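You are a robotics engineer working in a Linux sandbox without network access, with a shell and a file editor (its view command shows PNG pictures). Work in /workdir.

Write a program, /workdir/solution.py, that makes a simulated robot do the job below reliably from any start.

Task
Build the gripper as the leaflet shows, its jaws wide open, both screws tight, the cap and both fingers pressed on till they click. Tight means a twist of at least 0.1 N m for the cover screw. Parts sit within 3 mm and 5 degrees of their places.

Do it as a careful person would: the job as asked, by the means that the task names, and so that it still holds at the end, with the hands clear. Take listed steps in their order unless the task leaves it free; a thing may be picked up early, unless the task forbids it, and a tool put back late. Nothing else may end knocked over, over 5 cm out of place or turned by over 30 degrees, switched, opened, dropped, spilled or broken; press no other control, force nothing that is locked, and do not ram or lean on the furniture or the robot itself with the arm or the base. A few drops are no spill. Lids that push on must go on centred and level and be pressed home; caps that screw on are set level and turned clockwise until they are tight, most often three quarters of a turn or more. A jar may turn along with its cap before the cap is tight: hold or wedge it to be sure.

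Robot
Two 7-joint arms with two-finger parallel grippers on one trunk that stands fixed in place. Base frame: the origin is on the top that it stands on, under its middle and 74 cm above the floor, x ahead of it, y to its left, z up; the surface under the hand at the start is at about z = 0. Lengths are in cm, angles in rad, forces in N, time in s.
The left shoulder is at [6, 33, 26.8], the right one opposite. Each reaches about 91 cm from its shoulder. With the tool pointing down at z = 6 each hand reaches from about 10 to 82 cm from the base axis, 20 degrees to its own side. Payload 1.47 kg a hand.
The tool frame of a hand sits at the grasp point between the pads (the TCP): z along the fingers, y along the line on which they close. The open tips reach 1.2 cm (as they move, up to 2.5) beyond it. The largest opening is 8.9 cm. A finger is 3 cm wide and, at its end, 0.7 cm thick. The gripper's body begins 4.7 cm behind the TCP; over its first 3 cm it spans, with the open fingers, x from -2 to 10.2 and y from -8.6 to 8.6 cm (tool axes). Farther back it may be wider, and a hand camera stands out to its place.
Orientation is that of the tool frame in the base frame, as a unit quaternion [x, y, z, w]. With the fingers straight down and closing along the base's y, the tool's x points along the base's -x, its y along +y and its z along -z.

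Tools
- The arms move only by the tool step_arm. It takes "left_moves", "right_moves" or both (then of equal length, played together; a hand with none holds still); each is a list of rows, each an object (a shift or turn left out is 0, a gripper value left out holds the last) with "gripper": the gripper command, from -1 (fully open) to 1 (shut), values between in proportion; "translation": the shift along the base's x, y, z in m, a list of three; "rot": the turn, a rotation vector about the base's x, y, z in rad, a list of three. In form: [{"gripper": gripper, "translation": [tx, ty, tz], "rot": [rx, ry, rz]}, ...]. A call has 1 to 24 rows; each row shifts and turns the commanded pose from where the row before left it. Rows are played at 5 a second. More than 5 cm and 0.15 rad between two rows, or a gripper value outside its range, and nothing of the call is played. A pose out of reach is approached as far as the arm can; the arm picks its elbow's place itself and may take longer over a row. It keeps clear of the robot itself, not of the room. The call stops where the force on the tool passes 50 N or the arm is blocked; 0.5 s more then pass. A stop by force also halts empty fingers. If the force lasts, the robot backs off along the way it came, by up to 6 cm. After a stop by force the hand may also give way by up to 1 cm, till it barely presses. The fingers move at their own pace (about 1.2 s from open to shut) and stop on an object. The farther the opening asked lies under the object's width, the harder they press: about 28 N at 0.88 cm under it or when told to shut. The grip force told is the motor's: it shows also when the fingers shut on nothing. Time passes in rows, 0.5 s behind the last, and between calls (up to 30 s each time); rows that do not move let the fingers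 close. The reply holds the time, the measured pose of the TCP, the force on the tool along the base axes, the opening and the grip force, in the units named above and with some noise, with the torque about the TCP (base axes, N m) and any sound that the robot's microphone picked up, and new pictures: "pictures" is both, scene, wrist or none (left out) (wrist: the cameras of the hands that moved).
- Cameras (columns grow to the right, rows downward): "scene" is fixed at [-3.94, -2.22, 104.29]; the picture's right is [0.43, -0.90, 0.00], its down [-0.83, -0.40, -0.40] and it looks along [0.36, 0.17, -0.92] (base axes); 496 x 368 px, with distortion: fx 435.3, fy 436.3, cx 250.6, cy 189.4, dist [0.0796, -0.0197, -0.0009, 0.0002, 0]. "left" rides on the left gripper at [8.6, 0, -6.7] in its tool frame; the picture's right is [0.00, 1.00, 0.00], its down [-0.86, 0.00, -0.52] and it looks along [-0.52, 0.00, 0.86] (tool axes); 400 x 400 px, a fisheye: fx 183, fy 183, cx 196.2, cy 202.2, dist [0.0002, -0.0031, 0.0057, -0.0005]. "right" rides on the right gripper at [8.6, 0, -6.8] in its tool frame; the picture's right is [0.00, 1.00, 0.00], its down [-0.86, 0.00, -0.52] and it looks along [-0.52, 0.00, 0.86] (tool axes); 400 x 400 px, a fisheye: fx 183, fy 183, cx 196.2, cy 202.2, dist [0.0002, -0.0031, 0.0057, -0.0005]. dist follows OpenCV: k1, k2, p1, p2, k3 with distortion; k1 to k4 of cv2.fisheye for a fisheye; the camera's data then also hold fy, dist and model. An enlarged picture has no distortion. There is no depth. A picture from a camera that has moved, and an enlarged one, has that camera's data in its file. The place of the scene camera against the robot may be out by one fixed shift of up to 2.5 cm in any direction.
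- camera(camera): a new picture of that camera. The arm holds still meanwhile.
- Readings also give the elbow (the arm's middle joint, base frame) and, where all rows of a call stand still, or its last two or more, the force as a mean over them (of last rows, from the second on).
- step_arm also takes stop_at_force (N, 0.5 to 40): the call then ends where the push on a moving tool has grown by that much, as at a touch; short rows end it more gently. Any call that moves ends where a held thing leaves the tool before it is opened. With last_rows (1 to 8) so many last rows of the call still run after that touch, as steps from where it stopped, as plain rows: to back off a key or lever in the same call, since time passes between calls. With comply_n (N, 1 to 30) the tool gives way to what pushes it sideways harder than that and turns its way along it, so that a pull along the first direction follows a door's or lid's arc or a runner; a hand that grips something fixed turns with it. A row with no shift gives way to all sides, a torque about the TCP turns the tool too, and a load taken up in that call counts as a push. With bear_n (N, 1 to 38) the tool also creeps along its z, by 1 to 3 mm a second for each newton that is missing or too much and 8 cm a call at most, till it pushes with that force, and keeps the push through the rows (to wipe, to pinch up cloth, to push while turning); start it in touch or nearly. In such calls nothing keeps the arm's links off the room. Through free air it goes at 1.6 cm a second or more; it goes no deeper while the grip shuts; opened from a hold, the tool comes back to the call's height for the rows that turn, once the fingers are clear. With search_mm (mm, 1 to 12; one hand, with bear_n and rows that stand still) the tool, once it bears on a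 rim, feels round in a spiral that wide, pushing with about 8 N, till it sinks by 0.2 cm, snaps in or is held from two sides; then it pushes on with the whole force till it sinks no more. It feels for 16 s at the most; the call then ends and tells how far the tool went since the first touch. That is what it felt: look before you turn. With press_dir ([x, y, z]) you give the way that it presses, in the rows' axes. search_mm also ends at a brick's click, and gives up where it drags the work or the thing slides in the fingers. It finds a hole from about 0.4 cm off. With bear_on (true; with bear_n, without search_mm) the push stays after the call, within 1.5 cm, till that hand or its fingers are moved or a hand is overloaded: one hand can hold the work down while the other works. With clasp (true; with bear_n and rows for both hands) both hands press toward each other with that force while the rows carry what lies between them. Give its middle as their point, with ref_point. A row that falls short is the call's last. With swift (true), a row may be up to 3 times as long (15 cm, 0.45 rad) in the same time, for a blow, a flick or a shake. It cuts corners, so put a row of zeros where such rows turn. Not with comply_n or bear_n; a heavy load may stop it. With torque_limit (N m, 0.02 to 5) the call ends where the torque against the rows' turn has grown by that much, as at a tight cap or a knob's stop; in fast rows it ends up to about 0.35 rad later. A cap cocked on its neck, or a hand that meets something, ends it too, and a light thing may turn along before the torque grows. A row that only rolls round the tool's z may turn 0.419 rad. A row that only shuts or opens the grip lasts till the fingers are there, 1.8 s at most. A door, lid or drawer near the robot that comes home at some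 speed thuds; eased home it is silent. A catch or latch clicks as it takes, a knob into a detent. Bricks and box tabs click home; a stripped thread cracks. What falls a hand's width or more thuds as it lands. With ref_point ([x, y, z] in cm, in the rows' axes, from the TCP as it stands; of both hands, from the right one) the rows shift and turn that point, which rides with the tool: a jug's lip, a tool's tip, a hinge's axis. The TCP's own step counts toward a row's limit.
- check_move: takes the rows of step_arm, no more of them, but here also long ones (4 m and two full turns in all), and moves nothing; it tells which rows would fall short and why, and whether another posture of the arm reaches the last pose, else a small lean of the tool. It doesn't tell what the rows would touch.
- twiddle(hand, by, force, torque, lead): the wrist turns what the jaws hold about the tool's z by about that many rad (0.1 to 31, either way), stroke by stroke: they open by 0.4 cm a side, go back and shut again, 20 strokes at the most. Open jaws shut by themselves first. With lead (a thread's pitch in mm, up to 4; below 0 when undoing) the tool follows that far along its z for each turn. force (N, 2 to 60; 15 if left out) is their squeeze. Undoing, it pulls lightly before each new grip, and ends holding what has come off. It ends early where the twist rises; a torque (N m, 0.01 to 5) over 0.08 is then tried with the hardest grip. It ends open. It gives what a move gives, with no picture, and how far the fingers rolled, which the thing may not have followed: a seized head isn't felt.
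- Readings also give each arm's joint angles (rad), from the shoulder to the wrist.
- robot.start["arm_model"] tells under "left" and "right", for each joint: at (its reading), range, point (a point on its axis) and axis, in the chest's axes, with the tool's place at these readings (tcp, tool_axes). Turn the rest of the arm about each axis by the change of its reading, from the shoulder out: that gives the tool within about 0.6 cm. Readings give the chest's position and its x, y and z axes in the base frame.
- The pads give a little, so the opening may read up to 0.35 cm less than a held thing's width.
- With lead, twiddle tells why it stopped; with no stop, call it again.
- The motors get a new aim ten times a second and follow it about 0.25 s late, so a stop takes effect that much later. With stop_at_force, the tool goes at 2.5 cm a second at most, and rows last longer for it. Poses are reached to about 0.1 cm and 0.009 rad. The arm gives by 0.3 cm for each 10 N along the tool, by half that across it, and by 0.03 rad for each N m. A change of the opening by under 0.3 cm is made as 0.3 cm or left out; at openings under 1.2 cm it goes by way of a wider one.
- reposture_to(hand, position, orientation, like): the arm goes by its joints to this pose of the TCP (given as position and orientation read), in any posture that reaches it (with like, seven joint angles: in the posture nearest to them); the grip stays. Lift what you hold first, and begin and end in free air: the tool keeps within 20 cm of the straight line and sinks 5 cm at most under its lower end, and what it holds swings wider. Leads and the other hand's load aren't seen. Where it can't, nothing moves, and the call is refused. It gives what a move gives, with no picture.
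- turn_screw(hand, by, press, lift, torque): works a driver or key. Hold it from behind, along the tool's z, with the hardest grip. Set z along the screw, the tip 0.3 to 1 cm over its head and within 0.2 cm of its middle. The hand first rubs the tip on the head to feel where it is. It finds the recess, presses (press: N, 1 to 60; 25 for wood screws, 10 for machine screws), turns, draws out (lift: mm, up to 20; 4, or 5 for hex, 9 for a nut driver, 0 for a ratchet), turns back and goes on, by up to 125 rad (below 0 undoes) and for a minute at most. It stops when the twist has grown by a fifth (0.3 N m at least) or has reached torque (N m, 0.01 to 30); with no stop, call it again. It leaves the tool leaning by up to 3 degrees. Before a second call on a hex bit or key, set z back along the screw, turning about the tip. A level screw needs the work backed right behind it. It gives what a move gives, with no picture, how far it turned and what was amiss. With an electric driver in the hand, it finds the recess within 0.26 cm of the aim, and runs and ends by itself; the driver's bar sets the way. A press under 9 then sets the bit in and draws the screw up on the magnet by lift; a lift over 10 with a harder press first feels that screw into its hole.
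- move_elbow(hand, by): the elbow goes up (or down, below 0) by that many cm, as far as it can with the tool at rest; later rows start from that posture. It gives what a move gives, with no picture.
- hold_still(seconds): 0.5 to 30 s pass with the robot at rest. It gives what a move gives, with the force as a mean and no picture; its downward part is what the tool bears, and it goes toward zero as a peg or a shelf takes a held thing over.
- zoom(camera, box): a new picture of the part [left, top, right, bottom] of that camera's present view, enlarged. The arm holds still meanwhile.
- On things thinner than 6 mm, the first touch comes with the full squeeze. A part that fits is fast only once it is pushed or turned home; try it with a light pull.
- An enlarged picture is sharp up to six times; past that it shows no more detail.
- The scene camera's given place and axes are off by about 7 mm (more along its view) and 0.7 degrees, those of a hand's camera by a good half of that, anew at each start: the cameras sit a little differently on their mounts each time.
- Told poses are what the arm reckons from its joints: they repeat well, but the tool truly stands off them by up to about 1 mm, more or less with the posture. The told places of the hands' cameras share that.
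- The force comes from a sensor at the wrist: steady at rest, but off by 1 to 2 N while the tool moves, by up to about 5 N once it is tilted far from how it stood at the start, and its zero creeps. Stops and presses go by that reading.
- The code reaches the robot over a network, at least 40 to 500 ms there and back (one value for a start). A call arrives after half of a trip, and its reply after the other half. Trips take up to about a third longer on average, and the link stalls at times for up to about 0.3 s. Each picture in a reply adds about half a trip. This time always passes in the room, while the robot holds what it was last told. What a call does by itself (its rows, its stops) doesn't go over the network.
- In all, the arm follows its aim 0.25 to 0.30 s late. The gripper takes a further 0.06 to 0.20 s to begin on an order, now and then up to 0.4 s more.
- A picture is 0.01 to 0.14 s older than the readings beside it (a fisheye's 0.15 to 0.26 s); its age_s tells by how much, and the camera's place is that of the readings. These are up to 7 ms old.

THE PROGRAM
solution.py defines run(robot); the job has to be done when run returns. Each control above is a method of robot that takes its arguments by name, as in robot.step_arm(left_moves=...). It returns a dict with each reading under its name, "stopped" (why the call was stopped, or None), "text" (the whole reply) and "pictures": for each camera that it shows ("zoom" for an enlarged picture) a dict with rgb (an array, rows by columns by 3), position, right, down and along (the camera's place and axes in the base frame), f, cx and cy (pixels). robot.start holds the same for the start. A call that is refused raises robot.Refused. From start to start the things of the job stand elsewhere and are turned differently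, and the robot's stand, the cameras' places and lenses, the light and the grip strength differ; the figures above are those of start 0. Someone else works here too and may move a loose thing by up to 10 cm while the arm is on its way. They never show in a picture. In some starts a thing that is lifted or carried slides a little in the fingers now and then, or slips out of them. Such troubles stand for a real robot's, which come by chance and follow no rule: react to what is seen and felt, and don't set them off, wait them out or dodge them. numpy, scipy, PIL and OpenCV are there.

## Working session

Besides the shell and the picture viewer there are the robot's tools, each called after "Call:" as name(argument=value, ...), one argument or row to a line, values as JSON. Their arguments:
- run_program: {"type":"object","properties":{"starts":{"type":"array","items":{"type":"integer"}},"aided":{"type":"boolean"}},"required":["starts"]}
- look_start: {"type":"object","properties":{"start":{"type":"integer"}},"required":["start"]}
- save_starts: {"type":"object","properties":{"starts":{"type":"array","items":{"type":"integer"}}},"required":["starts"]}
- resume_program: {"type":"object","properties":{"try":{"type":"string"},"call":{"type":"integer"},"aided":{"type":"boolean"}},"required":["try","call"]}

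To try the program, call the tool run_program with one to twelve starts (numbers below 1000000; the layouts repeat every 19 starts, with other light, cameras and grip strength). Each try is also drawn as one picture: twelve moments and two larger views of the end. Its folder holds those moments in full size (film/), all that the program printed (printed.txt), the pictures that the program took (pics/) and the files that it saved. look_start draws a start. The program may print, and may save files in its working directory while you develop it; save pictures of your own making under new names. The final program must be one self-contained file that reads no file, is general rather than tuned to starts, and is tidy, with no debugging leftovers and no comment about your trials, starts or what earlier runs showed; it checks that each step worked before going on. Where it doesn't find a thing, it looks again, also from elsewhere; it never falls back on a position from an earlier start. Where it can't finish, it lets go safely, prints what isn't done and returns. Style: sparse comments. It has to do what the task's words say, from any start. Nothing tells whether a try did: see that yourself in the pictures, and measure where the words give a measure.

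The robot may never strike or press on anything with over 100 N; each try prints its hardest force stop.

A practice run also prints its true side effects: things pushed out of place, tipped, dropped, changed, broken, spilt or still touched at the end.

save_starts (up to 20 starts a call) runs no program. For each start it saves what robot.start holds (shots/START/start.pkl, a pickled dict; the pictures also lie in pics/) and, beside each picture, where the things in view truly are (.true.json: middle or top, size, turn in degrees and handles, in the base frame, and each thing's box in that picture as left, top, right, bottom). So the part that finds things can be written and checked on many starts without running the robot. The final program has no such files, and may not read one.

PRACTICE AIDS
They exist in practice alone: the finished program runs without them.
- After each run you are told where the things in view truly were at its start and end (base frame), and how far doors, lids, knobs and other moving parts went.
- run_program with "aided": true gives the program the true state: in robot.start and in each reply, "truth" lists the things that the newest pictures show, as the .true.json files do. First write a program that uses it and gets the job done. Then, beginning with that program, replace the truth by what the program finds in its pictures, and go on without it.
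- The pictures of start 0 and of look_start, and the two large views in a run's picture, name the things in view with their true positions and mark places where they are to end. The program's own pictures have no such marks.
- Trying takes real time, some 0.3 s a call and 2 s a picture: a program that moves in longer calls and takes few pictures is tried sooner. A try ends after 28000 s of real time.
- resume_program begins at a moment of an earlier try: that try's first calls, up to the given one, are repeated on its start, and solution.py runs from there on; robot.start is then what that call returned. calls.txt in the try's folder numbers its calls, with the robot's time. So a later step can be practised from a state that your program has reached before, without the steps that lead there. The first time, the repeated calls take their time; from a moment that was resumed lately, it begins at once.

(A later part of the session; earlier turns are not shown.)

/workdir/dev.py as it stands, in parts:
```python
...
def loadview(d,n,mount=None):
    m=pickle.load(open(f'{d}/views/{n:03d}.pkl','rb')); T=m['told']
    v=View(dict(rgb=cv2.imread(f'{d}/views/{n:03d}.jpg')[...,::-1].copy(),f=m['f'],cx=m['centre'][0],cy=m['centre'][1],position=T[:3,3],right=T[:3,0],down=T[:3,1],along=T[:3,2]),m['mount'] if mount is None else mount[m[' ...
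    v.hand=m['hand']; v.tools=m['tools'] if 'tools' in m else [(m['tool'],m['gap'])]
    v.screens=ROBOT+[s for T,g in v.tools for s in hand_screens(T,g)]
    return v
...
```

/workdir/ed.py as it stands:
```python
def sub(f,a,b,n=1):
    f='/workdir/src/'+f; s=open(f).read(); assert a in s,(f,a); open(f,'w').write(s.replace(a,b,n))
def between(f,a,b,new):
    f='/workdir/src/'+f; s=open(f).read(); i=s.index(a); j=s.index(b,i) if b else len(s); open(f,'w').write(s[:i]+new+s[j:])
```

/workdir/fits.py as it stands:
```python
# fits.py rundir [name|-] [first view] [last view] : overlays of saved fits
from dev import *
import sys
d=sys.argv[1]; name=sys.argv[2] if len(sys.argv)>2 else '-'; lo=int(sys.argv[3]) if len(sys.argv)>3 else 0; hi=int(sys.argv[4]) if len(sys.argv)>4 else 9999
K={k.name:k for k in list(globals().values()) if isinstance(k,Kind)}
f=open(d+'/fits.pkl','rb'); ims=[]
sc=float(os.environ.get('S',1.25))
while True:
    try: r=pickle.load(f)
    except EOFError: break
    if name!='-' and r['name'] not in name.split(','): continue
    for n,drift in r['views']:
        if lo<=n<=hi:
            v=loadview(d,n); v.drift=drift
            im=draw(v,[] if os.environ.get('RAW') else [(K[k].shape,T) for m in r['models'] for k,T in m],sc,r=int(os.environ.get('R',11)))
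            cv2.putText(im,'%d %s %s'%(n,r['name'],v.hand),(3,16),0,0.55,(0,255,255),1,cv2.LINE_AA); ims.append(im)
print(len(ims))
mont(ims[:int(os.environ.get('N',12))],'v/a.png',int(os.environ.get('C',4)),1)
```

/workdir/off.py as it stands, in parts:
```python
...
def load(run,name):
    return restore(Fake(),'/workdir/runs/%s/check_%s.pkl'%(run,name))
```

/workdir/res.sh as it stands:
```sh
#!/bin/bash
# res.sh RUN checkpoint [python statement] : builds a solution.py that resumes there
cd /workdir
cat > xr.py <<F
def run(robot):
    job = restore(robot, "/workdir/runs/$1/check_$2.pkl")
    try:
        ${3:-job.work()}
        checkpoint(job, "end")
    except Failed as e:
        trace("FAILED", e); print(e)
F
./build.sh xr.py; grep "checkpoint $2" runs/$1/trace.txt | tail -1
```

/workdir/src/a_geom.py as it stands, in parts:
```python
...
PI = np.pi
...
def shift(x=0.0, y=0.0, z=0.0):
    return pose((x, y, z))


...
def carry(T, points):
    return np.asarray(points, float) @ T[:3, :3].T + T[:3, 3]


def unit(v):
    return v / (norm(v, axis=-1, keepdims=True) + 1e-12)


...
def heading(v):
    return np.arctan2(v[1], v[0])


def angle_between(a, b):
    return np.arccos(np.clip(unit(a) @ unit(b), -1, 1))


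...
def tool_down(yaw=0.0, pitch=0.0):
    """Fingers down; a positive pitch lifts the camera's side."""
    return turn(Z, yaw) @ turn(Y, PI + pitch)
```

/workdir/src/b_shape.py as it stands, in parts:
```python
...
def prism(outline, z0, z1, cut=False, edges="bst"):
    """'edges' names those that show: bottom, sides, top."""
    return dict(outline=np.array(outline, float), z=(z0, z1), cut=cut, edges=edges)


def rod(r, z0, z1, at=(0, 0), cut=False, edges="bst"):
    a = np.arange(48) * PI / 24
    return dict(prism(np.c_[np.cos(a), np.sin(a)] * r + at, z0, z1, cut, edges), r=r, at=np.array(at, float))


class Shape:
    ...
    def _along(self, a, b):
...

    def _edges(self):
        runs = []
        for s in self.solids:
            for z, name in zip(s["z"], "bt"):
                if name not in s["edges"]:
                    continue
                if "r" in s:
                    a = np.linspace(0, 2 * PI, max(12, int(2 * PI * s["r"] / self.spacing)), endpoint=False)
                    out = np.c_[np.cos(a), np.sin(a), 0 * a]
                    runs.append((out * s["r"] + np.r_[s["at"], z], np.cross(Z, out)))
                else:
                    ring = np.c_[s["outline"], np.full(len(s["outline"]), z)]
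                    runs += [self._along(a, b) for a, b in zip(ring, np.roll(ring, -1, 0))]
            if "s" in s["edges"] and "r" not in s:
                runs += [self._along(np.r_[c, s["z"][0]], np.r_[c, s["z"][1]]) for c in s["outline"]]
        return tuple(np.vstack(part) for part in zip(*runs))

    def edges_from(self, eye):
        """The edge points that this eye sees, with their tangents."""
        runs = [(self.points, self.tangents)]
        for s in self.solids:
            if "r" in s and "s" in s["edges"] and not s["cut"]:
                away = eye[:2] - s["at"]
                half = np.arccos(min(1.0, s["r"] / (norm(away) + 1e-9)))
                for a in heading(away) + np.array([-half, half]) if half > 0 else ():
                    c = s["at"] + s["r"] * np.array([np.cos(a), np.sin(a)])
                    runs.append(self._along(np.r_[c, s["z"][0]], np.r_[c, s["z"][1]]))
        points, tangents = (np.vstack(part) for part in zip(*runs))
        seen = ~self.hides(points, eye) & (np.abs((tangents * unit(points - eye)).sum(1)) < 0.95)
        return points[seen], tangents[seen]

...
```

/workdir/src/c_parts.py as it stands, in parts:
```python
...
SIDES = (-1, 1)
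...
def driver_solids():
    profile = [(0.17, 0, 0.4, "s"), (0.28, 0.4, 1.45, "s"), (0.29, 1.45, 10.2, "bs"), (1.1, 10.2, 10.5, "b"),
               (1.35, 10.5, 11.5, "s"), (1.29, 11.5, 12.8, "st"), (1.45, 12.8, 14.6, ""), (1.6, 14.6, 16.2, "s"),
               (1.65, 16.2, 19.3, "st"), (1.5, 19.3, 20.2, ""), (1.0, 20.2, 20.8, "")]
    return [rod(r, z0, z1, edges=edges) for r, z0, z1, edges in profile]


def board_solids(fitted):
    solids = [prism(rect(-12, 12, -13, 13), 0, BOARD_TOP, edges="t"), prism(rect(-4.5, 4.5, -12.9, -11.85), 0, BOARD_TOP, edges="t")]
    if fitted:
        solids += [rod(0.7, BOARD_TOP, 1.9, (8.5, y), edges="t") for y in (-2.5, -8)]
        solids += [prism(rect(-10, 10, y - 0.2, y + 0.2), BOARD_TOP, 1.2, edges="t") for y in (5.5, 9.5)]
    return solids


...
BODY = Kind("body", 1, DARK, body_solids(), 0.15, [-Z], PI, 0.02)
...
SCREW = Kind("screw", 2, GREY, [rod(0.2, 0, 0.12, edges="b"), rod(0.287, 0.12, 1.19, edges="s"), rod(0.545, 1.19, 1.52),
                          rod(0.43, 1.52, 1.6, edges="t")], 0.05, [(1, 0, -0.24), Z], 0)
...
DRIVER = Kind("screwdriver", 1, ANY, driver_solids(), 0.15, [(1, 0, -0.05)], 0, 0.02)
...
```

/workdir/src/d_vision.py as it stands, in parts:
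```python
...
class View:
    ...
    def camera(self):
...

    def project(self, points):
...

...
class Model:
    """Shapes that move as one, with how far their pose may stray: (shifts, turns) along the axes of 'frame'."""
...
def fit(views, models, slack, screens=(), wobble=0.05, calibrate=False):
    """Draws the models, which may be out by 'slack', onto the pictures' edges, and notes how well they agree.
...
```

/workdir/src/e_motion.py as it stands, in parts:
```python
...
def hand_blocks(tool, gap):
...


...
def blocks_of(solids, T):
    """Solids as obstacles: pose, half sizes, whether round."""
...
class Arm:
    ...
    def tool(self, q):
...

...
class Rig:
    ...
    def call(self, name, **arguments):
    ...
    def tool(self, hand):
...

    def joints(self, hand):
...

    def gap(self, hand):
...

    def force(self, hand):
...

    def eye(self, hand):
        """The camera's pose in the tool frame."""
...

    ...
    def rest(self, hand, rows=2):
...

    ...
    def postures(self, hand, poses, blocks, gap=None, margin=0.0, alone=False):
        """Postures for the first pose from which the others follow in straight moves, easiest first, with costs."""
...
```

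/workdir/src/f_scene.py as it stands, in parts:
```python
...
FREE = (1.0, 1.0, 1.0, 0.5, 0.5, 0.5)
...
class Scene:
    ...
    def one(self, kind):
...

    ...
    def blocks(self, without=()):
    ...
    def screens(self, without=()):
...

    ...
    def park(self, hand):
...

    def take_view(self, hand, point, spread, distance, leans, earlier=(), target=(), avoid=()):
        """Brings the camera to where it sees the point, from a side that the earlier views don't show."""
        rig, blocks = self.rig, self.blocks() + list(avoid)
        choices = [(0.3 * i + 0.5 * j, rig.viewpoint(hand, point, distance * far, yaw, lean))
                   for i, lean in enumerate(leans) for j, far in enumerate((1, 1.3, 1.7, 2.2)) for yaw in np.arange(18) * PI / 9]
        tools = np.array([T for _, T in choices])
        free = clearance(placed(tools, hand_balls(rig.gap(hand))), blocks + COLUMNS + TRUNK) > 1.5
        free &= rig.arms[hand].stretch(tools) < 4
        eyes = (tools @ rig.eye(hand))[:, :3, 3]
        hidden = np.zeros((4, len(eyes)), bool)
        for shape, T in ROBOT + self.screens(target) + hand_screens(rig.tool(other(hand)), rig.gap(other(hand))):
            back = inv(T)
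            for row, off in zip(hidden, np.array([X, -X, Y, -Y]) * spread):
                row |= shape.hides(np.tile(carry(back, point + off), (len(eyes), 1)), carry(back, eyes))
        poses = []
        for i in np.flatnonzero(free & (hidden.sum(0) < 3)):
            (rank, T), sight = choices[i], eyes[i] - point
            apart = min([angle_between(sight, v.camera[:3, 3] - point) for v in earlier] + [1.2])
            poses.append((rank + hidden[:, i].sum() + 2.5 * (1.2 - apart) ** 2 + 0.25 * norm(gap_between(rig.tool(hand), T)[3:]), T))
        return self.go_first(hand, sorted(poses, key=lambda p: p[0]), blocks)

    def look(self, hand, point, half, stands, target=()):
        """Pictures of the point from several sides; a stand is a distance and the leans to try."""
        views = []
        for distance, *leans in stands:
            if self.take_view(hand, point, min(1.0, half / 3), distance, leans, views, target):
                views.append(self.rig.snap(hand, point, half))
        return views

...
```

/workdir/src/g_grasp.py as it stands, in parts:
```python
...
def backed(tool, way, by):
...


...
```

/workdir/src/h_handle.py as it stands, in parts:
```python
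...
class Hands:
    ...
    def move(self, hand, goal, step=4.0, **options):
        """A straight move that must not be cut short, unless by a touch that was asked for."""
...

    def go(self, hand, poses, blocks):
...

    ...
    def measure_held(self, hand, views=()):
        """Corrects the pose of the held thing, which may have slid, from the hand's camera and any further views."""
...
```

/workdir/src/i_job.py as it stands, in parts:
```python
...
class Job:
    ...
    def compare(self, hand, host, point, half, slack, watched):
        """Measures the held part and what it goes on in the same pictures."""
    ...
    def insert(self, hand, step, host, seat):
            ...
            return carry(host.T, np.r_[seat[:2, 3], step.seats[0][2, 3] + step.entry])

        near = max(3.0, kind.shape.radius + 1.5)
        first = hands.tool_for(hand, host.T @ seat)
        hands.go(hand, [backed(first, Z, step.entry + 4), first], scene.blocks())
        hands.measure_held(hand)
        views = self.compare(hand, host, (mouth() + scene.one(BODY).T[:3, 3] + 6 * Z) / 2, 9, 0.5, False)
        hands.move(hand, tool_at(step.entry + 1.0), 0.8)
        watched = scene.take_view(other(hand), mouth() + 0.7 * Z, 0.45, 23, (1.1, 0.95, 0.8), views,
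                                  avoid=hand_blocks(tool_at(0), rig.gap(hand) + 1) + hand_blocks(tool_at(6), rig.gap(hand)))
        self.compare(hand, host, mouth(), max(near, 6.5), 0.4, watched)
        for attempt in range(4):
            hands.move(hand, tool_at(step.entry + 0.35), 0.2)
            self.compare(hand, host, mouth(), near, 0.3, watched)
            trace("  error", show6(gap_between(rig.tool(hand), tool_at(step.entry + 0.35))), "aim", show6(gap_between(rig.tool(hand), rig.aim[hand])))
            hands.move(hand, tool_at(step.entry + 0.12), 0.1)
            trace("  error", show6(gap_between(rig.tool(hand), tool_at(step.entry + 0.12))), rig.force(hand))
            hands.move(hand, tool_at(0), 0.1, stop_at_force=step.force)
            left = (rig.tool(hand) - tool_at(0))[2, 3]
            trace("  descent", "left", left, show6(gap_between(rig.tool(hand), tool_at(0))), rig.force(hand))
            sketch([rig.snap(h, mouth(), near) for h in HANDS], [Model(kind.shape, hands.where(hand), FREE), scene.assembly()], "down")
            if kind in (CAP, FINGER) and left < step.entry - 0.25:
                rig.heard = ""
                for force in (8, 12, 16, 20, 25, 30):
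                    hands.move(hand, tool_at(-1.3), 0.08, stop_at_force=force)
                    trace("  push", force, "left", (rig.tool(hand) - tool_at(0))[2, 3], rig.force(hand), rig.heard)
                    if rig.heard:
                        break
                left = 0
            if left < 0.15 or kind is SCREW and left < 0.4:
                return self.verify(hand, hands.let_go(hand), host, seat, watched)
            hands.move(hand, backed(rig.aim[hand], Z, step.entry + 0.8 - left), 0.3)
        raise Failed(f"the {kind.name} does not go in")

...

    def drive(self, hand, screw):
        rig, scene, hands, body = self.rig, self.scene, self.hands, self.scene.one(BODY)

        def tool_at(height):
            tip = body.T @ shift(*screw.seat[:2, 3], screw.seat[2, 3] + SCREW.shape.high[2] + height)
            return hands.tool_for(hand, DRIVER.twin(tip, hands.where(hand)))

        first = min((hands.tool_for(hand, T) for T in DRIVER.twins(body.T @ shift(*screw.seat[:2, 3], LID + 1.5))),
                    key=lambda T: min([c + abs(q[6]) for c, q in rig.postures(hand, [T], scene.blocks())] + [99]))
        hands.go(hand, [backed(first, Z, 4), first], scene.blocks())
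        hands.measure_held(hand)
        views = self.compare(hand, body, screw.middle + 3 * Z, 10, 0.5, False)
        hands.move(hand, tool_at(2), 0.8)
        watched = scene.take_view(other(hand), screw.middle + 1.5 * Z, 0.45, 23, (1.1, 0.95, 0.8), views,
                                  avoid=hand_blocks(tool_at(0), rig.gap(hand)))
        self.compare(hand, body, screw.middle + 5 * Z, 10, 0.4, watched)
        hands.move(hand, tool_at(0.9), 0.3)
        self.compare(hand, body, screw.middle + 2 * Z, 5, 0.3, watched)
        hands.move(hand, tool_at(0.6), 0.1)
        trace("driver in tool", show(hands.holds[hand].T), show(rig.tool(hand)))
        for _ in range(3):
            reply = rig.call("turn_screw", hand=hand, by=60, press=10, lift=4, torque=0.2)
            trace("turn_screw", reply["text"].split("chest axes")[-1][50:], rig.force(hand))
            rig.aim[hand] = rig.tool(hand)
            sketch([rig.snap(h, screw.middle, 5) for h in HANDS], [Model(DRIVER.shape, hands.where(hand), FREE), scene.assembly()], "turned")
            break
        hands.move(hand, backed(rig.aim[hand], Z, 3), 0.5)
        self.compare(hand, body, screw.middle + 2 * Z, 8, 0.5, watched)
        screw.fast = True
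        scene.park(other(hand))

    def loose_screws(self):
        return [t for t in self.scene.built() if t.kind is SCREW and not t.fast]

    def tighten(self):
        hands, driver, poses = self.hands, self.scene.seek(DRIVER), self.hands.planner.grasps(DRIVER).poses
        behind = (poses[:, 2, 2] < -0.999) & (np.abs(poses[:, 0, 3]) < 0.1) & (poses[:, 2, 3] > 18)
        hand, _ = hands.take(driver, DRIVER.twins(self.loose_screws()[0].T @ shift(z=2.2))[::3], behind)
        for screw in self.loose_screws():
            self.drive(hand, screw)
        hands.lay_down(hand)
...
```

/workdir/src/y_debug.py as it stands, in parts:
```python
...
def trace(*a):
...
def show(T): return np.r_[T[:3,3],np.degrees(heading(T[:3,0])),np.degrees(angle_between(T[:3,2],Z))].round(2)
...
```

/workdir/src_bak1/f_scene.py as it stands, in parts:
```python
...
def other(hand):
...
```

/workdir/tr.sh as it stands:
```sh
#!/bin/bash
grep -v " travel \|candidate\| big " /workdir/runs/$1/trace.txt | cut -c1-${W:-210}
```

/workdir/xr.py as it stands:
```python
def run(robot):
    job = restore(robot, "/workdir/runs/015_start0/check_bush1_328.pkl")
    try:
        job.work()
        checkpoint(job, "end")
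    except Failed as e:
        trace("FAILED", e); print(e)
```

```bash
cd /workdir && W=400 ./tr.sh 019_start0 | cut -d' ' -f1,2,4- | grep -v "last look\|identify\| down " | head -50
```

```text
c328 v119 cpu0 checkpoint tighten_328
c337 v122 cpu2 inspect right screwdriver 3 [ 44.17 -26.76   1.27  59.94  86.19] True [ 44.18 -26.77   1.41  89.46  87.01] low 0.58 0.69 1.00
c349 v125 cpu5 inspect left screwdriver 3 [ 44.01 -26.78   1.19 102.24  86.12] True [ 44.02 -26.8    1.34  89.56  86.87] low 0.53 0.73 1.00
c349 v125 cpu7 pick left screwdriver cost 1.94 grasp [ -1.79   0.    13.8  151.12  90.  ] tool [ 44.12 -13.12   3.88  89.56 176.87]
c359 v126 cpu7 closed left screwdriver gap 3.28 width 3.20 [0.  0.2 1.4]
c364 v127 cpu7 held [-0.21  0.24 -0.05  0.   -0.03 -0.55] 0.74 26.86 1
c373 v130 cpu7 handover [ 0.14 -0.06 -0.22 -1.1  -0.24  0.1 ] 0.79 65.11
c378 v130 cpu8 closed right screwdriver gap 3.36 width 3.30 [-0.4 -0.5  0.3]
c384 v131 cpu8 held [ 0.06  0.04  0.15  0.04  0.56 -0.  ] 0.76 33.91 1
c385 v132 cpu8 compare held [ 0.1  -0.01  0.02  0.21  1.51 -0.01] 0.79 19.81 body [ 0.21  0.17  0.02 -0.04 -0.2   0.15] 0.86 drift [ 0. -0. -0.]
c390 v134 cpu9 compare held [-0.11 -0.04  0.12  0.13 -0.24 -0.  ] 0.73 51.61 body [-0.01  0.    0.04  0.07 -0.3   0.01] 0.86 drift [0.24 0.04 0.02]
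c393 v136 cpu9 compare held [-0.08  0.05  0.19 -0.18 -0.76  0.  ] 0.76 28.21 body [-0.01 -0.02 -0.02  0.07 -0.08  0.11] 0.87 drift [0.42 0.02 0.06]
c394 v136 cpu9 driver in tool [  0.05   0.05  19.29 179.8  178.73] [ 31.08   2.96  27.5   59.33 178.46]
c395 v136 cpu9   reply turn_screw {'turned': 10.193}
c395 v136 cpu9 turn_screw 0]]
turned: 10.193 0.1  0.1 -0.6]
c400 v140 cpu9 compare held [-0.39 -0.22 -0.1   0.09 -2.28  0.  ] 0.80 32.71 body [ 0.04  0.04  0.03  0.07 -0.28  0.04] 0.80 drift [0.3  0.05 0.02]
c405 v141 cpu10 held [-0.07  0.07  0.03  0.27  0.33  0.  ] 0.83 32.71 1
c406 v142 cpu10 compare held [ 0.03  0.01 -0.03  0.11  0.63  0.  ] 0.94 19.21 body [-0.1  -0.04  0.02 -0.04 -0.14 -0.15] 0.83 drift [-0.  0. -0.]
c412 v144 cpu11 compare held [ 0.02  0.03  0.15 -0.22 -0.27 -0.  ] 0.74 51.46 body [ 0.05  0.03  0.01  0.08 -0.37  0.06] 0.82 drift [ 0.17  0.03 -0.01]
c415 v146 cpu12 compare held [-0.11 -0.04  0.1   0.11 -1.15  0.  ] 0.69 28.06 body [-0.02 -0.02  0.01  0.05 -0.34  0.05] 0.84 drift [0.27 0.05 0.04]
c416 v146 cpu12 driver in tool [ -0.46  -0.1   19.45 179.8  178.44] [ 33.1   14.37  27.75  58.07 178.17]
c417 v146 cpu12   reply turn_screw {'turned': 8.43}
c417 v146 cpu12 turn_screw 0]]
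turned: 8.43 0.4  0.3 -0.7]
c422 v150 cpu12 compare held [-0.38 -0.16  0.1  -0.13 -0.91 -0.01] 0.70 33.01 body [ 0.06  0.01  0.03 -0.02 -0.38 -0.07] 0.80 drift [0.22 0.03 0.  ]
c425 v151 cpu14 held [-0.14  0.01 -0.04  0.17  0.22  0.01] 0.70 29.11 1
c434 v154 cpu14 handover [-0.41 -0.67  0.63  0.1   0.71 -2.23] 0.69 133.81
c439 v154 cpu14 closed left screwdriver gap 3.31 width 3.20 [3.1 1.2 2. ]
c445 v155 cpu14 held [-0.34 -0.    0.39  0.   -0.49 -0.6 ] 0.75 41.41 1
c450 v155 cpu14 checkpoint part_450
c459 v158 cpu15 inspect right bush 3 [ 34.92 -33.53  -0.03  -3.4    0.56] True [ 34.91 -33.52  -0.03  82.19   0.03] low -0.03 0.74 0.95
c459 v158 cpu16 pick right bush cost 1.69 grasp [ -0.     0.     3.44 180.   180.  ] tool [ 34.91 -33.52   3.41 105.62 179.97]
c466 v159 cpu16 closed right bush gap 2.41 width 2.40 [0.5 0.5 0.5]
c472 v160 cpu16 held [ 0.03  0.06  0.06 -0.23  1.84  0.01] 0.71 17.11 1
c473 v161 cpu16 compare held [-0.01  0.02  0.03  0.29 -0.15 -0.01] 0.85 17.11 body [-0.01 -0.01  0.03 -0.11 -0.38 -0.08] 0.82 drift [ 0.  0. -0.]
c477 v163 cpu17 compare held [ 0.1  -0.02 -0.18 -0.39  0.54  0.01] 0.84 19.11 body [ 0.01  0.    0.05 -0.17 -0.49  0.12] 0.78 drift [ 0.18  0.17 -0.01]
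c480 v165 cpu17 compare held [ 0.06 -0.07  0.02 -0.41  0.27  0.02] 0.73 18.81 body [-0.06  0.02 -0.   -0.16 -0.2   0.01] 0.72 drift [ 0.15  0.2  -0.04]
c480 v165 cpu17   error [-0.1  -0.05 -0.03  0.58  0.32  0.  ] aim [-0.04  0.02 -0.01  0.14 -0.21 -0.  ]
c481 v165 cpu17   error [-0.02 -0.02 -0.    0.01  0.22 -0.  ] [0.5 0.3 0.4]
c482 v165 cpu17   descent left 0.08 [-0.02 -0.02 -0.08  0.13  0.33 -0.  ] [0.2 0.2 2.3]
c489 v169 cpu18 verify bush [-0.03 -0.03  0.02  0.25  0.23 -0.  ] 0.82 0.73 body [32.12  8.48 -0.   78.34  0.25]
c490 v169 cpu18 checkpoint part_490
c501 v172 cpu19 inspect right cap 3 [22.31  2.38 -0.   -1.82  0.03] True [  22.31    2.38   -0.   -178.63    0.01] low -0.00 0.68 0.99
c501 v172 cpu20 pick right cap cost 0.81 grasp [ -0.     0.     2.92 180.   180.  ] tool [ 22.3    2.38   2.92  -8.   179.99]
c512 v173 cpu20 closed right cap gap 2.20 width 2.20 [0.2 0.5 0.6]
c519 v174 cpu20 held [-0.21  0.06  0.07  0.09 -1.12  0.01] 0.72 19.21 1
c520 v175 cpu21 compare held [-0.03 -0.    0.06 -0.14 -0.37 -0.  ] 0.71 19.41 body [-0.01  0.01  0.07 -0.1  -0.18 -0.05] 0.77 drift [ 0.  0. -0.]
c524 v177 cpu21 compare held [ 0.11  0.02 -0.07 -0.08  1.   -0.  ] 0.67 32.61 body [ 0.05 -0.02  0.01 -0.21 -0.5   0.12] 0.78 drift [ 0.23  0.15 -0.03]
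c527 v179 cpu22 compare held [-0.03  0.04 -0.    0.14 -0.09  0.  ] 0.63 31.91 body [-0.02 -0.08 -0.02 -0.24 -0.33  0.05] 0.74 drift [ 0.26  0.12 -0.01]
```

```bash
cd /workdir && W=230 ./tr.sh 019_start0 | cut -d' ' -f1,2,4- | grep -v "last look\|identify\| down \|compare\|host\|error" | awk '$1=="c527"||substr($1,2)+0>527' | head -50; grep -A22 "^== c395 \|^== c417 " runs/019_start0/replies.txt | grep -v "^left\|chest\|joint\|elbow" | cut -c1-400;  S=0.8 C=4 python3 fits.py runs/019_start0 turned,handover,compare 135 154
```

```text
c529 v179 cpu22   reply step_arm {'stopped': "stopped in row 8 (right hand): touch"}
c529 v179 cpu22   descent left 0.76 [-0.07 -0.   -0.76  0.21  0.    0.  ] [ 0.2 -0.6  1. ]
c537 v183 cpu22   reply step_arm {'stopped': "stopped in row 8 (right hand): touch"}
c537 v183 cpu22   descent left 0.76 [-0.01 -0.01 -0.76 -0.13 -0.16 -0.  ] [ 0.5 -0.2  0.9]
c545 v187 cpu23   reply step_arm {'stopped': "stopped in row 8 (right hand): touch"}
c545 v187 cpu23   descent left 0.68 [-0.01  0.04 -0.68 -0.06 -0.19  0.  ] [ 0.5 -0.5  0.2]
c548 v189 cpu23   reply step_arm {'stopped': "stopped in row 16 (right hand): touch"}
c548 v189 cpu23   push 8 left -0.01 [ 0.1 -0.3  1.4] 
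c549 v189 cpu23   reply step_arm {'stopped': "stopped in row 9 (right hand): touch", 'heard': 'snap'}
c549 v189 cpu23   push 12 left -0.12 [ 0.4 -0.3  0.1] snap
c554 v191 cpu23 verify cap [-0.03 -0.05 -0.09  0.54  0.79 -0.  ] 0.78 0.77 body [32.11  8.45 -0.01 78.41  0.42]
c555 v191 cpu23 checkpoint part_555
c564 v194 cpu27 inspect left finger 3 [ 39.55  32.27   1.84 125.62  89.88] True [ 39.55  32.27   1.84 128.57  89.96] low 0.84 0.72 0.86
c564 v194 cpu27 pick left finger cost 2.68 grasp [  2.42  -0.     2.71 180.   120.  ] tool [ 42.2   31.7    4.26 -12.28 150.04]
c571 v195 cpu27 closed left finger gap 2.00 width 2.00 [0.3 0.8 1.6]
c577 v196 cpu27 held [ 0.07 -0.09 -0.17  0.1  -0.1  -0.2 ] 0.76 22.81 1
c590 v201 cpu29   reply step_arm {'stopped': "stopped in row 15 (left hand): touch"}
c590 v201 cpu29   descent left 0.37 [ 0.    0.01 -0.37  0.01  0.   -0.29] [-0.1  0.8  2.1]
c593 v203 cpu29   reply step_arm {'stopped': "stopped in row 6 (left hand): touch"}
c593 v203 cpu29   push 8 left 0.36 [-0.1  1.1  3. ] 
c594 v203 cpu29   reply step_arm {'stopped': "stopped in row 7 (left hand): touch"}
c594 v203 cpu29   push 12 left 0.33 [-0.5  1.4  3.8] 
c595 v203 cpu29   reply step_arm {'stopped': "stopped in row 8 (left hand): touch"}
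c595 v203 cpu29   push 16 left 0.26 [-0.1  1.   2.9] 
c596 v203 cpu29   reply step_arm {'stopped': "stopped in row 9 (left hand): touch"}
c596 v203 cpu29   push 20 left 0.26 [0.  1.1 3.1] 
c597 v203 cpu29   reply step_arm {'stopped': "stopped in row 12 (left hand): touch"}
c597 v203 cpu29   push 25 left 0.24 [0.7 0.5 2. ] 
c598 v203 cpu29   reply step_arm {'stopped': "stopped in row 14 (left hand): touch"}
c598 v203 cpu29   push 30 left 0.23 [0.5 0.4 1.6] 
c603 v205 cpu29 verify finger [ 0.01  0.05  0.1   0.18 -0.09 -0.13] 0.76 0.73 body [32.02  8.52  0.04 78.2   0.31]
c605 v205 cpu29 checkpoint part_605
c618 v208 cpu32 inspect left finger 3 [  31.61   23.55    1.68 -111.05  105.45] False [  31.61   23.55    1.68 -111.05  105.45] low -0.06 0.71 0.70
c618 v208 cpu54 pick left finger cost 1.19 grasp [  2.32  -0.     0.5  180.    90.  ] tool [  30.98   22.59    3.76 -141.4   162.25]
c625 v209 cpu54 closed left finger gap 2.00 width 2.00 [0.7 0.4 1.1]
c631 v210 cpu54 held [-0.06  0.15  0.02  0.13 -0.02 -0.21] 0.82 30.11 1
c640 v213 cpu54 handover [0.17 0.09 0.09 0.72 0.34 0.37] 0.71 101.11
c645 v213 cpu54 closed right finger gap 1.80 width 1.80 [ 0.2  0.4 -0.1]
c650 v213 cpu55   reply reposture_to {'stopped': 'stopped (right hand): the held thing left the tool; the commanded pose is now the measured one', 'heard': 'thud'}
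c650 v213 cpu55 RETRY a thing left the jaws
c654 v213 cpu55 checkpoint part_654
c671 v218 cpu60 inspect left finger 3 [51.37 -1.56  1.29 -0.74 90.17] False [51.37 -1.56  1.29 -0.74 90.17] low -0.07 0.74 0.93
c671 v218 cpu60 RETRY no way to take the finger
c675 v218 cpu61 checkpoint part_675
c675 v218 cpu61 RETRY no way to take the finger
c675 v218 cpu61 checkpoint part_675
c675 v218 cpu62 RETRY no way to take the finger
c675 v218 cpu62 FAILED no way to take the finger
== c395 turn_screw {'hand': 'right', 'by': 60, 'press': 10, 'lift': 4, 'torque': 0.2}
time: 692.2
right_position: [30.86, 2.7, 26.16]
right_orientation: [0.762, -0.648, 0.004, 0.016]
right_wrist_force: [0.1, 0.1, -0.6]
right_torque: [-0.03, -0.01, 0.0]
right_finger_gap: 3.36
right_finger_force: 27.7
turned: 10.193
== c396 zoom {'camera': 'left', 'box': [160, 128, 235, 204]}

--
== c417 turn_screw {'hand': 'right', 'by': 60, 'press': 10, 'lift': 4, 'torque': 0.2}
time: 780.4
right_position: [32.45, 13.67, 26.16]
right_orientation: [0.761, -0.649, 0.016, -0.004]
right_wrist_force: [0.4, 0.3, -0.7]
right_torque: [-0.06, 0.04, 0.0]
right_finger_gap: 3.31
right_finger_force: 27.8
turned: 8.43
== c418 zoom {'camera': 'left', 'box': [159, 128, 235, 204]}

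18
```

View /workdir/v/a.png

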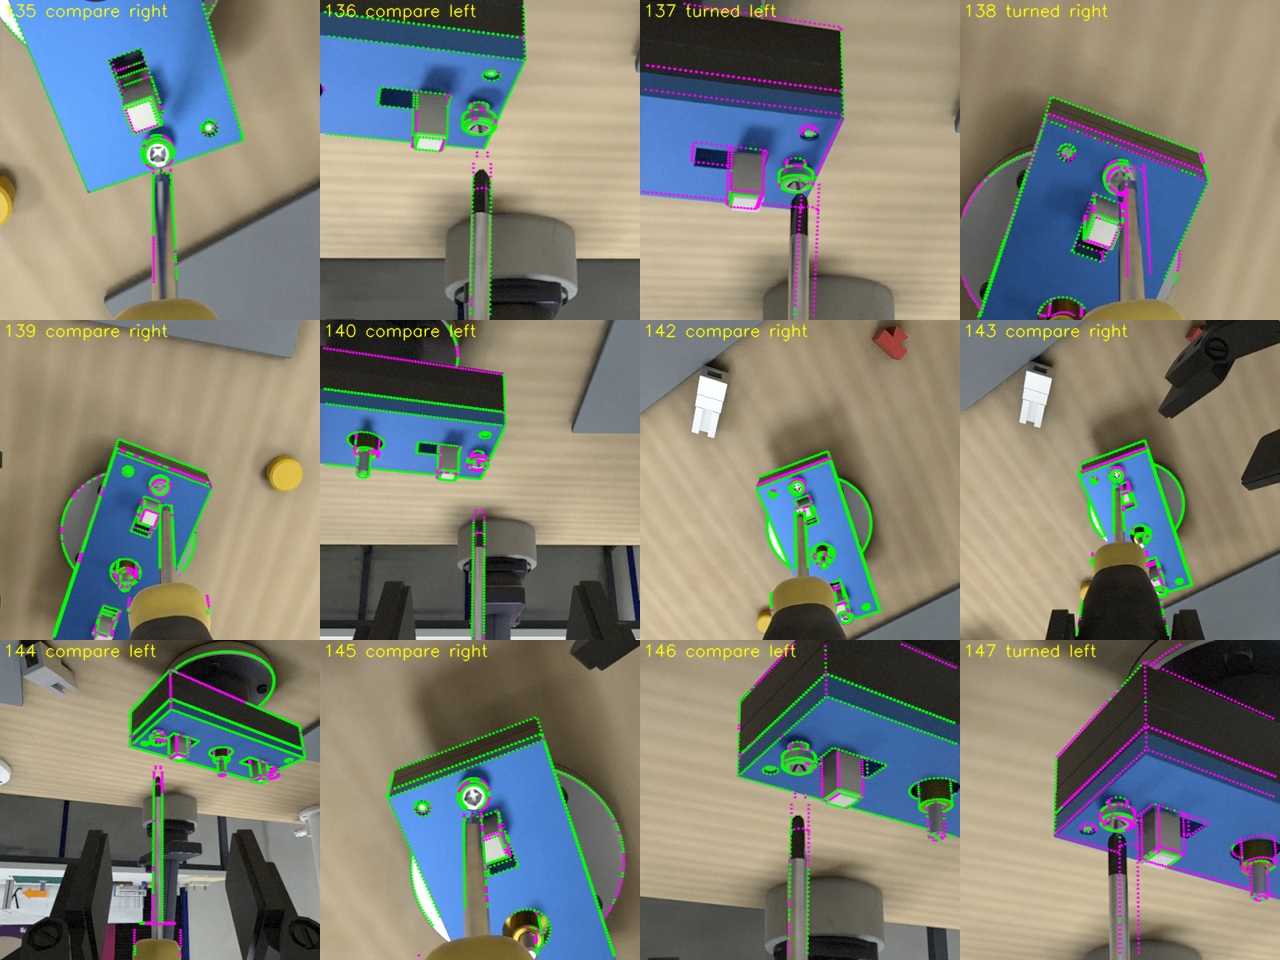

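```bash
cd /workdir && python3 - <<'E'
from ed import *
sub('b_shape.py','''def rod(r, z0, z1, at=(0, 0), cut=False, edges="bst"):
    a = np.arange(48) * PI / 24
    return dict(prism(np.c_[np.cos(a), np.sin(a)] * r + at, z0, z1, cut, edges), r=r, at=np.array(at, float))
''','''def rod(r, z0, z1, at=(0, 0), cut=False, edges="bst"):
    """With two radii, a cone."""
    a, radii = np.arange(48) * PI / 24, np.broadcast_to(r, 2)
    return dict(prism(np.c_[np.cos(a), np.sin(a)] * radii.min() + at, z0, z1, cut, edges), r=radii, at=np.array(at, float))
''')
sub('b_shape.py','''            for z, name in zip(s["z"], "bt"):
                if name not in s["edges"]:
                    continue
                if "r" in s:
                    a = np.linspace(0, 2 * PI, max(12, int(2 * PI * s["r"] / self.spacing)), endpoint=False)
                    out = np.c_[np.cos(a), np.sin(a), 0 * a]
                    runs.append((out * s["r"] + np.r_[s["at"], z], np.cross(Z, out)))
''','''            for z, name, r in zip(s["z"], "bt", s.get("r", (0, 0))):
                if name not in s["edges"]:
                    continue
                if r:
                    a = np.linspace(0, 2 * PI, max(12, int(2 * PI * r / self.spacing)), endpoint=False)
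                    out = np.c_[np.cos(a), np.sin(a), 0 * a]
                    runs.append((out * r + np.r_[s["at"], z], np.cross(Z, out)))
''')
between('b_shape.py','''                away = eye[:2] - s["at"]''','''        points, tangents = (np.vstack''','''                (r0, r1), (z0, z1), away = s["r"], s["z"], eye[:2] - s["at"]
                cosine = (r0 + (r1 - r0) * (eye[2] - z0) / (z1 - z0)) / (norm(away) + 1e-9)
                for a in heading(away) + np.arccos(cosine) * np.array(SIDES) if abs(cosine) < 1 else ():
                    out = np.array([np.cos(a), np.sin(a)])
                    runs.append(self._along(np.r_[s["at"] + r0 * out, z0], np.r_[s["at"] + r1 * out, z1]))
''')
between('c_parts.py',"    profile = [(0.17","def board_solids",'''    profile = [(0, 0.07), (0.2, 0.19), (0.5, 0.27), (1.45, 0.29), (10.2, 0.29), (10.21, 0.8), (10.33, 1.1), (10.55, 1.3), (11, 1.38),
               (12.3, 1.27), (12.8, 1.29), (13.5, 1.42), (14.3, 1.55), (15.4, 1.64), (19.3, 1.66), (20, 1.5), (20.5, 1.1), (20.8, 0.5)]
    return [rod((r0, r1), z0, z1, edges="bs" if z0 in (0, 1.45, 10.21, 12.8, 19.3) else "s")
            for (z0, r0), (z1, r1) in zip(profile, profile[1:])]


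''')
E
cat > t7.py <<'E'
from dev import *
def fitsof(d): 
    f=open(d+'/fits.pkl','rb'); return list(iter(lambda:(pickle.load(f) if f.peek(1) else None),None))
d='runs/019_start0'; ims=[]
for name,nums,show_ in (('handover',(128,129,130),(129,)),('compare',(143,144),(144,143)),('handover',(152,153,154),(153,))):
    r=[r for r in fitsof(d) if r['name']==name and r['views'][0][0]==nums[0]][0]
    vs=[loadview(d,n) for n in nums]
    for v,(n,dr) in zip(vs,r['views']): v.drift=dr
    T=r['models'][0][0][1]; m=Model(DRIVER.shape,T,FREE)
    for sl in (0.5,0.1): fit(vs,[m],sl,wobble=0.03 if name=='handover' else 0.3) if name=='handover' else fit([type(v).__new__(type(v)) if 0 else v for v in vs],[m],sl,wobble=10 if 0 else 0.2)
    print(name,carry(inv(T),m.T[:3,3]),m.share)
    for n in show_:
        v=vs[nums.index(n)]
        a=m.T[:3,2]; o=m.T[:3,3]; eye=v.camera[:3,3]; side=unit(np.cross(a,eye-o))
        zs=np.arange(-1,22,1/60); rs=np.arange(-2.0,2.0,1/60)
        P=o+zs[None,:,None]*a+rs[:,None,None]*side
        im=cv2.remap(v.rgb[...,::-1],v.project(P).astype(np.float32),None,cv2.INTER_CUBIC); im=(255*(im/255.)**0.6).astype(np.uint8)
        pts=carry(m.T,DRIVER.shape.edges_from(carry(inv(m.T),eye))[0]); nrm=np.cross(a,side); w=pts-eye; q=eye+w*(((o-eye)@nrm)/(w@nrm))[:,None]-o
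        for p in q: cv2.circle(im,(int((p@a+1)*60*16),int((p@side+2)*60*16)),14,(0,255,0),-1,cv2.LINE_AA,4)
        ims.append(im)
cv2.imwrite('v/a.png',np.vstack(ims))
E
python3 t7.py
```

```text
handover [0.366 0.006 0.164] 0.7378238526119888
compare [ 0.159 -0.054  0.21 ] 0.7366270438377179
handover [0.08  0.004 0.079] 0.7297273687101817
```

View /workdir/v/a.png

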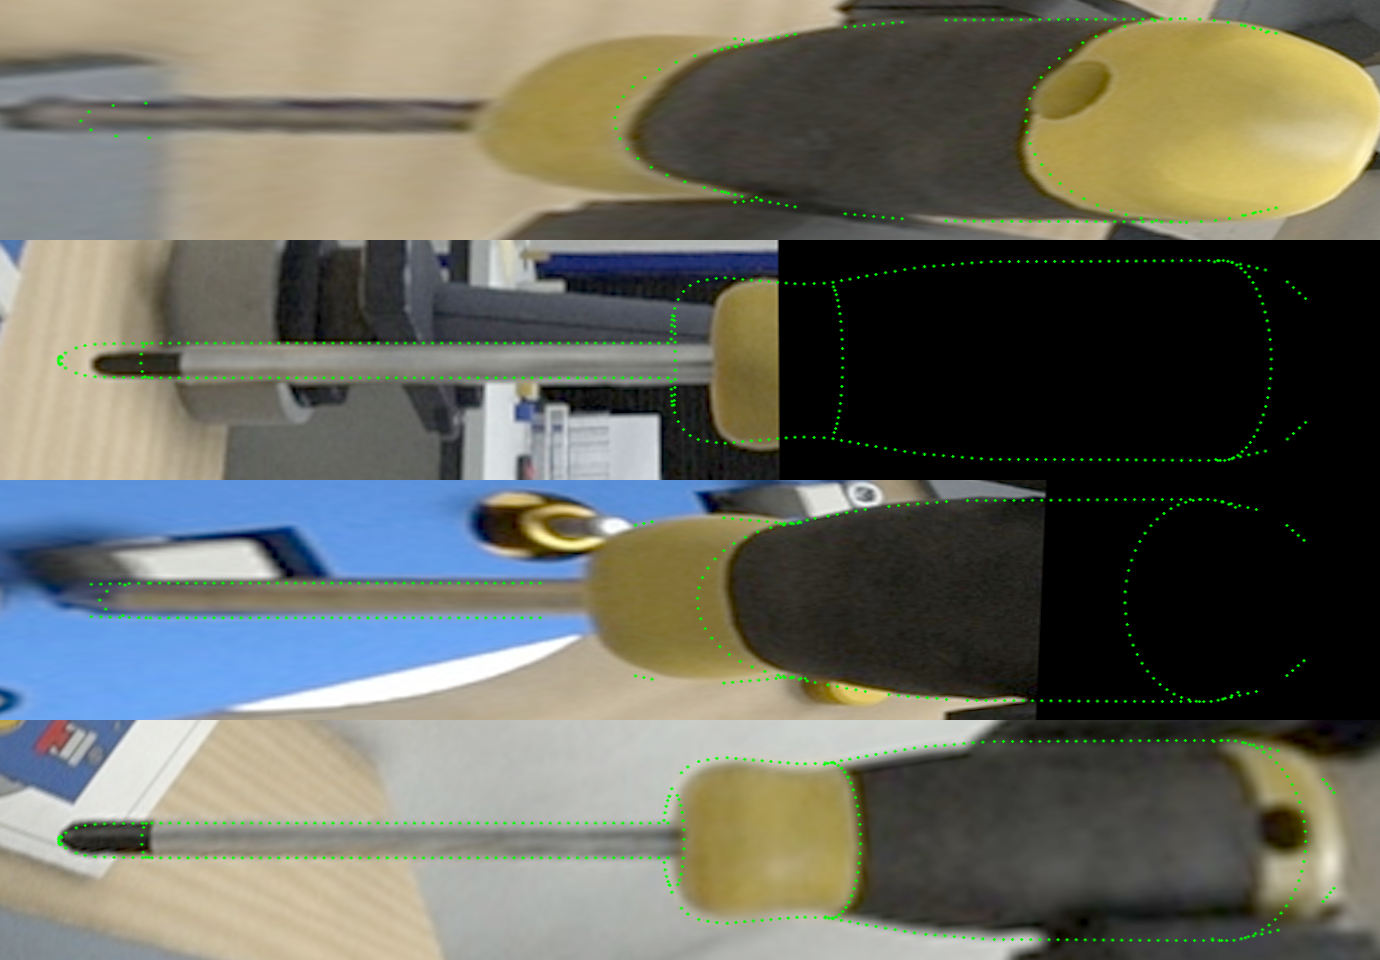

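```bash
cd /workdir && S=1.0 C=4 python3 fits.py runs/019_start0 handover,held 127 155
```

```text
11
```

View /workdir/v/a.png

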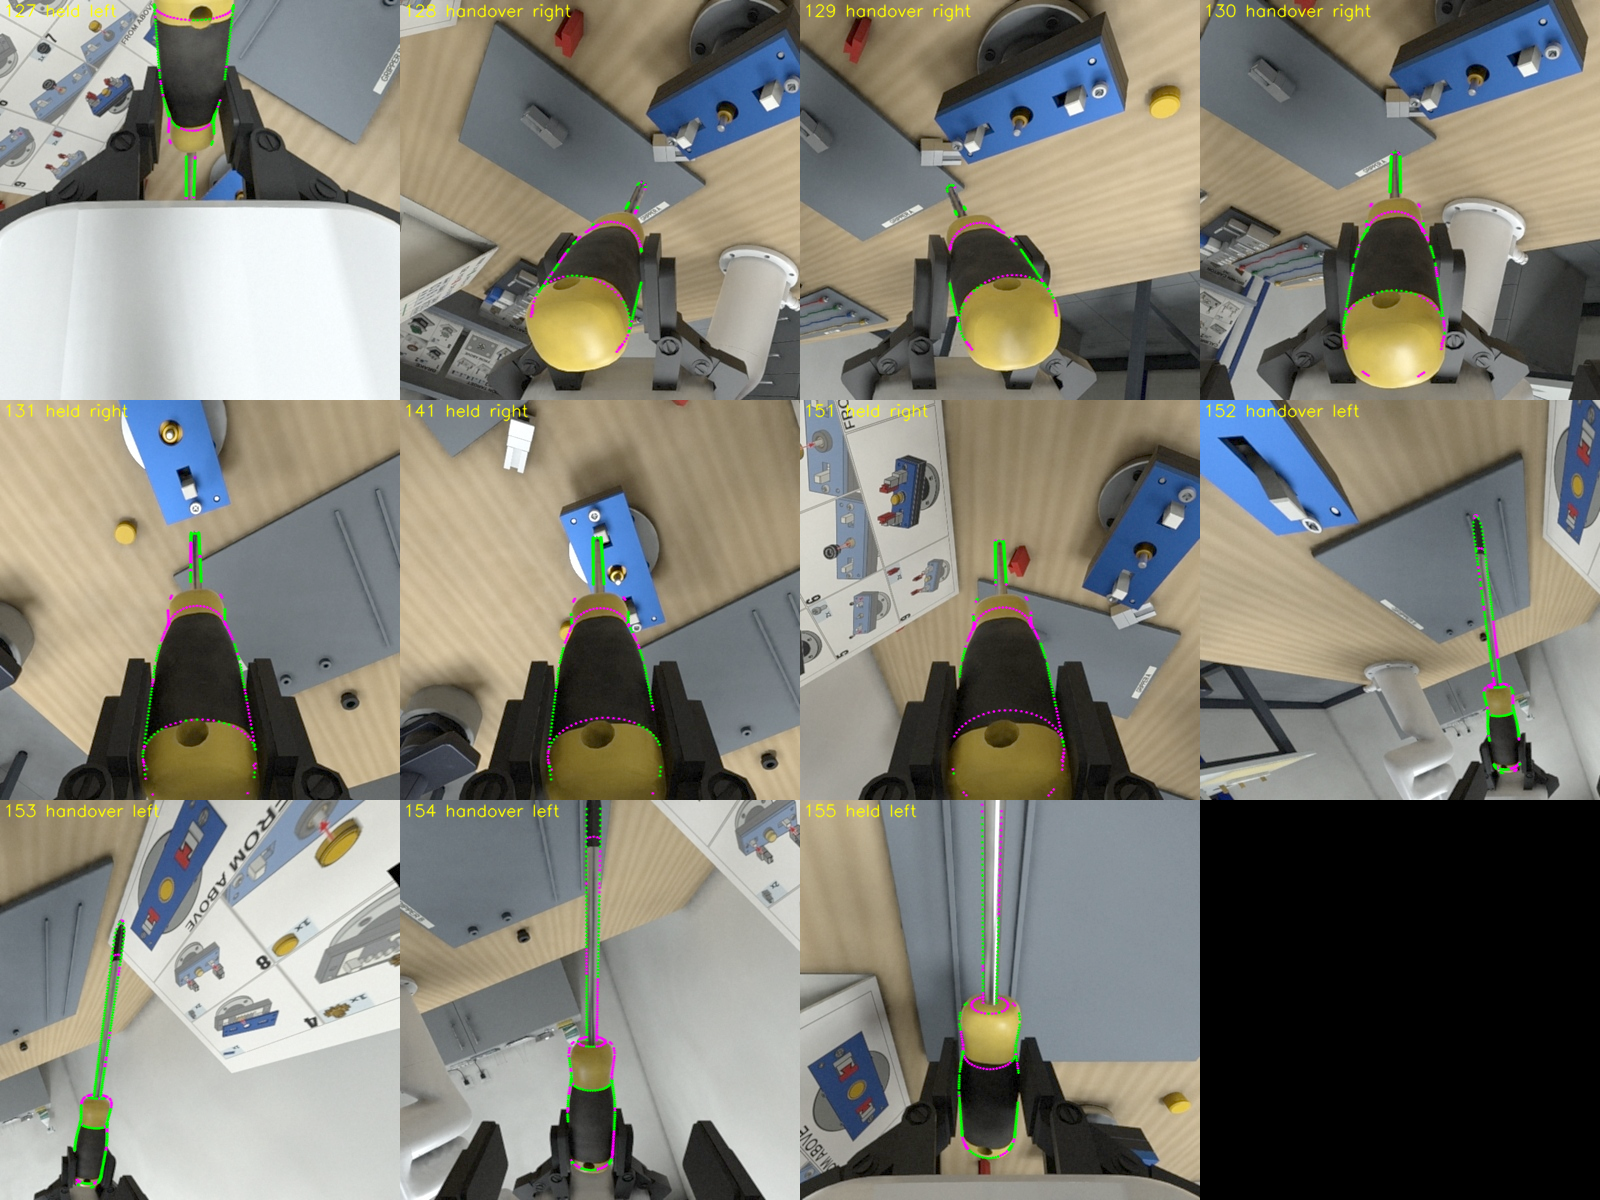

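```bash
cd /workdir && python3 - <<'E'
from ed import *
sub('f_scene.py',"apart = min([angle_between(sight, v.camera[:3, 3] - point) for v in earlier] + [1.2])","apart = min([angle_between(sight, eye - point) for eye in earlier] + [1.2])")
sub('f_scene.py',"from a side that the earlier views don't show","from a side apart from the earlier eyes")
sub('f_scene.py',"distance, leans, views, target):","distance, leans, [v.camera[:3, 3] for v in views], target):")
sub('i_job.py',"(1.1, 0.95, 0.8), views,\n                                  avoid=hand_blocks(tool_at(0), rig.gap(hand) + 1)","(1.1, 0.95, 0.8), [views[0].camera[:3, 3]],\n                                  avoid=hand_blocks(tool_at(0), rig.gap(hand) + 1)")
between('i_job.py',"    def drive(self, hand, screw):","    def loose_screws",'''    def drive(self, hand, screw):
        rig, scene, hands, body = self.rig, self.scene, self.hands, self.scene.one(BODY)

        def head():
            return carry(screw.T, SCREW.shape.high * Z)

        def tool_at(height, yaw):
            T = tool_down(yaw)
            return shift(*head() + height * Z - carry(T, hands.holds[hand].T[:3, 3])) @ T

        yaw = min(np.arange(24) * PI / 12,
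                  key=lambda a: min([c + abs(q[6]) for c, q in rig.postures(hand, [tool_at(1, a)], scene.blocks())] + [99]))
        hands.go(hand, [tool_at(4, yaw), tool_at(0, yaw)], scene.blocks())
        hands.measure_held(hand)
        self.compare(hand, body, head() + 3 * Z, 10, 0.5, False)
        hands.move(hand, tool_at(2, yaw), 0.8)
        in_line = [head() + side * rig.tool(hand)[:3, 0] + 0.5 * Z for side in SIDES]
        swept = blocks_of([rod(11, 22, 60), rod(7, 18, 22), rod(2.5, 0, 18)], shift(*head()))
        watched = scene.take_view(other(hand), head() + Z, 0.45, 23, (1.2, 1.05, 0.9), in_line, avoid=swept)
        self.compare(hand, body, head() + 4 * Z, 10, 0.4, watched)
        for _ in range(8):
            hands.move(hand, tool_at(1.0, yaw), 0.3)
            self.compare(hand, body, head() + 2 * Z, 5, 0.5, watched)
            hands.move(hand, tool_at(0.5, yaw), 0.15)
            hands.move(hand, tool_at(-1.5, yaw), 0.1, stop_at_force=2)
            sunk = (tool_at(-0.15, yaw) - rig.tool(hand))[2, 3]
            hands.holds[hand].T = shift(z=-sunk) @ hands.holds[hand].T
            hands.move(hand, tool_at(0.6, yaw), 0.3)
            self.compare(hand, body, head() + 2 * Z, 5, 0.2, watched)
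            hands.move(hand, tool_at(0.55, yaw), 0.1)
            trace("driver in tool", show(hands.holds[hand].T), "sunk", sunk, "q7", rig.joints(hand)[6])
            reply = rig.call("turn_screw", hand=hand, by=60, press=10, lift=4, torque=0.2)
            rig.aim[hand] = rig.tool(hand)
            hands.move(hand, backed(rig.aim[hand], Z, 0.8), 0.4)
            hands.move(hand, tool_at(1.5, yaw), 1.5)
            views = self.compare(hand, body, head() + 2 * Z, 5, 0.6, watched)
            model = Model(SCREW.shape, screw.T, (0.02, 0.02, 0.3, 0.01, 0.01, 0.01))
            fit(views, [model], 0.2, scene.screens([screw]), 0.01)
            screw.T, screw.seat = model.T, inv(body.T) @ model.T
            trace("screw", show(screw.seat), model.share, show(body.T))
            if reply["stopped"]:
                break
        screw.fast = True
        hands.move(hand, backed(rig.aim[hand], Z, 3), 1.0)
        scene.park(other(hand))

''')
between('i_job.py',"                for force in (8, 12,","                left = 0\n",'''                for force in (8, 12, 16, 20, 25):
                    hands.move(hand, tool_at(-1.3), 0.08, stop_at_force=force)
                    trace("  push", force, "left", (rig.tool(hand) - tool_at(0))[2, 3], rig.force(hand), rig.heard)
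                    base = rig.aim[hand]
                    for up in (0.15, 0.3, 0.45):
                        hands.move(hand, backed(base, Z, up), 0.08)
                        rig.rest(hand, 3)
                        trace("     pull", up, (rig.tool(hand) - tool_at(0))[2, 3], rig.force(hand), rig.heard)
                    hands.move(hand, base, 0.08)
''')
E
./res.sh 015_start0 bush1_328 "job.work(STEPS[:7])"; sed -i 's/^        checkpoint(job, "end")/        checkpoint(job, "end")/' xr.py
```

```text
c328 v119 t513 cpu8 checkpoint bush1_328
```

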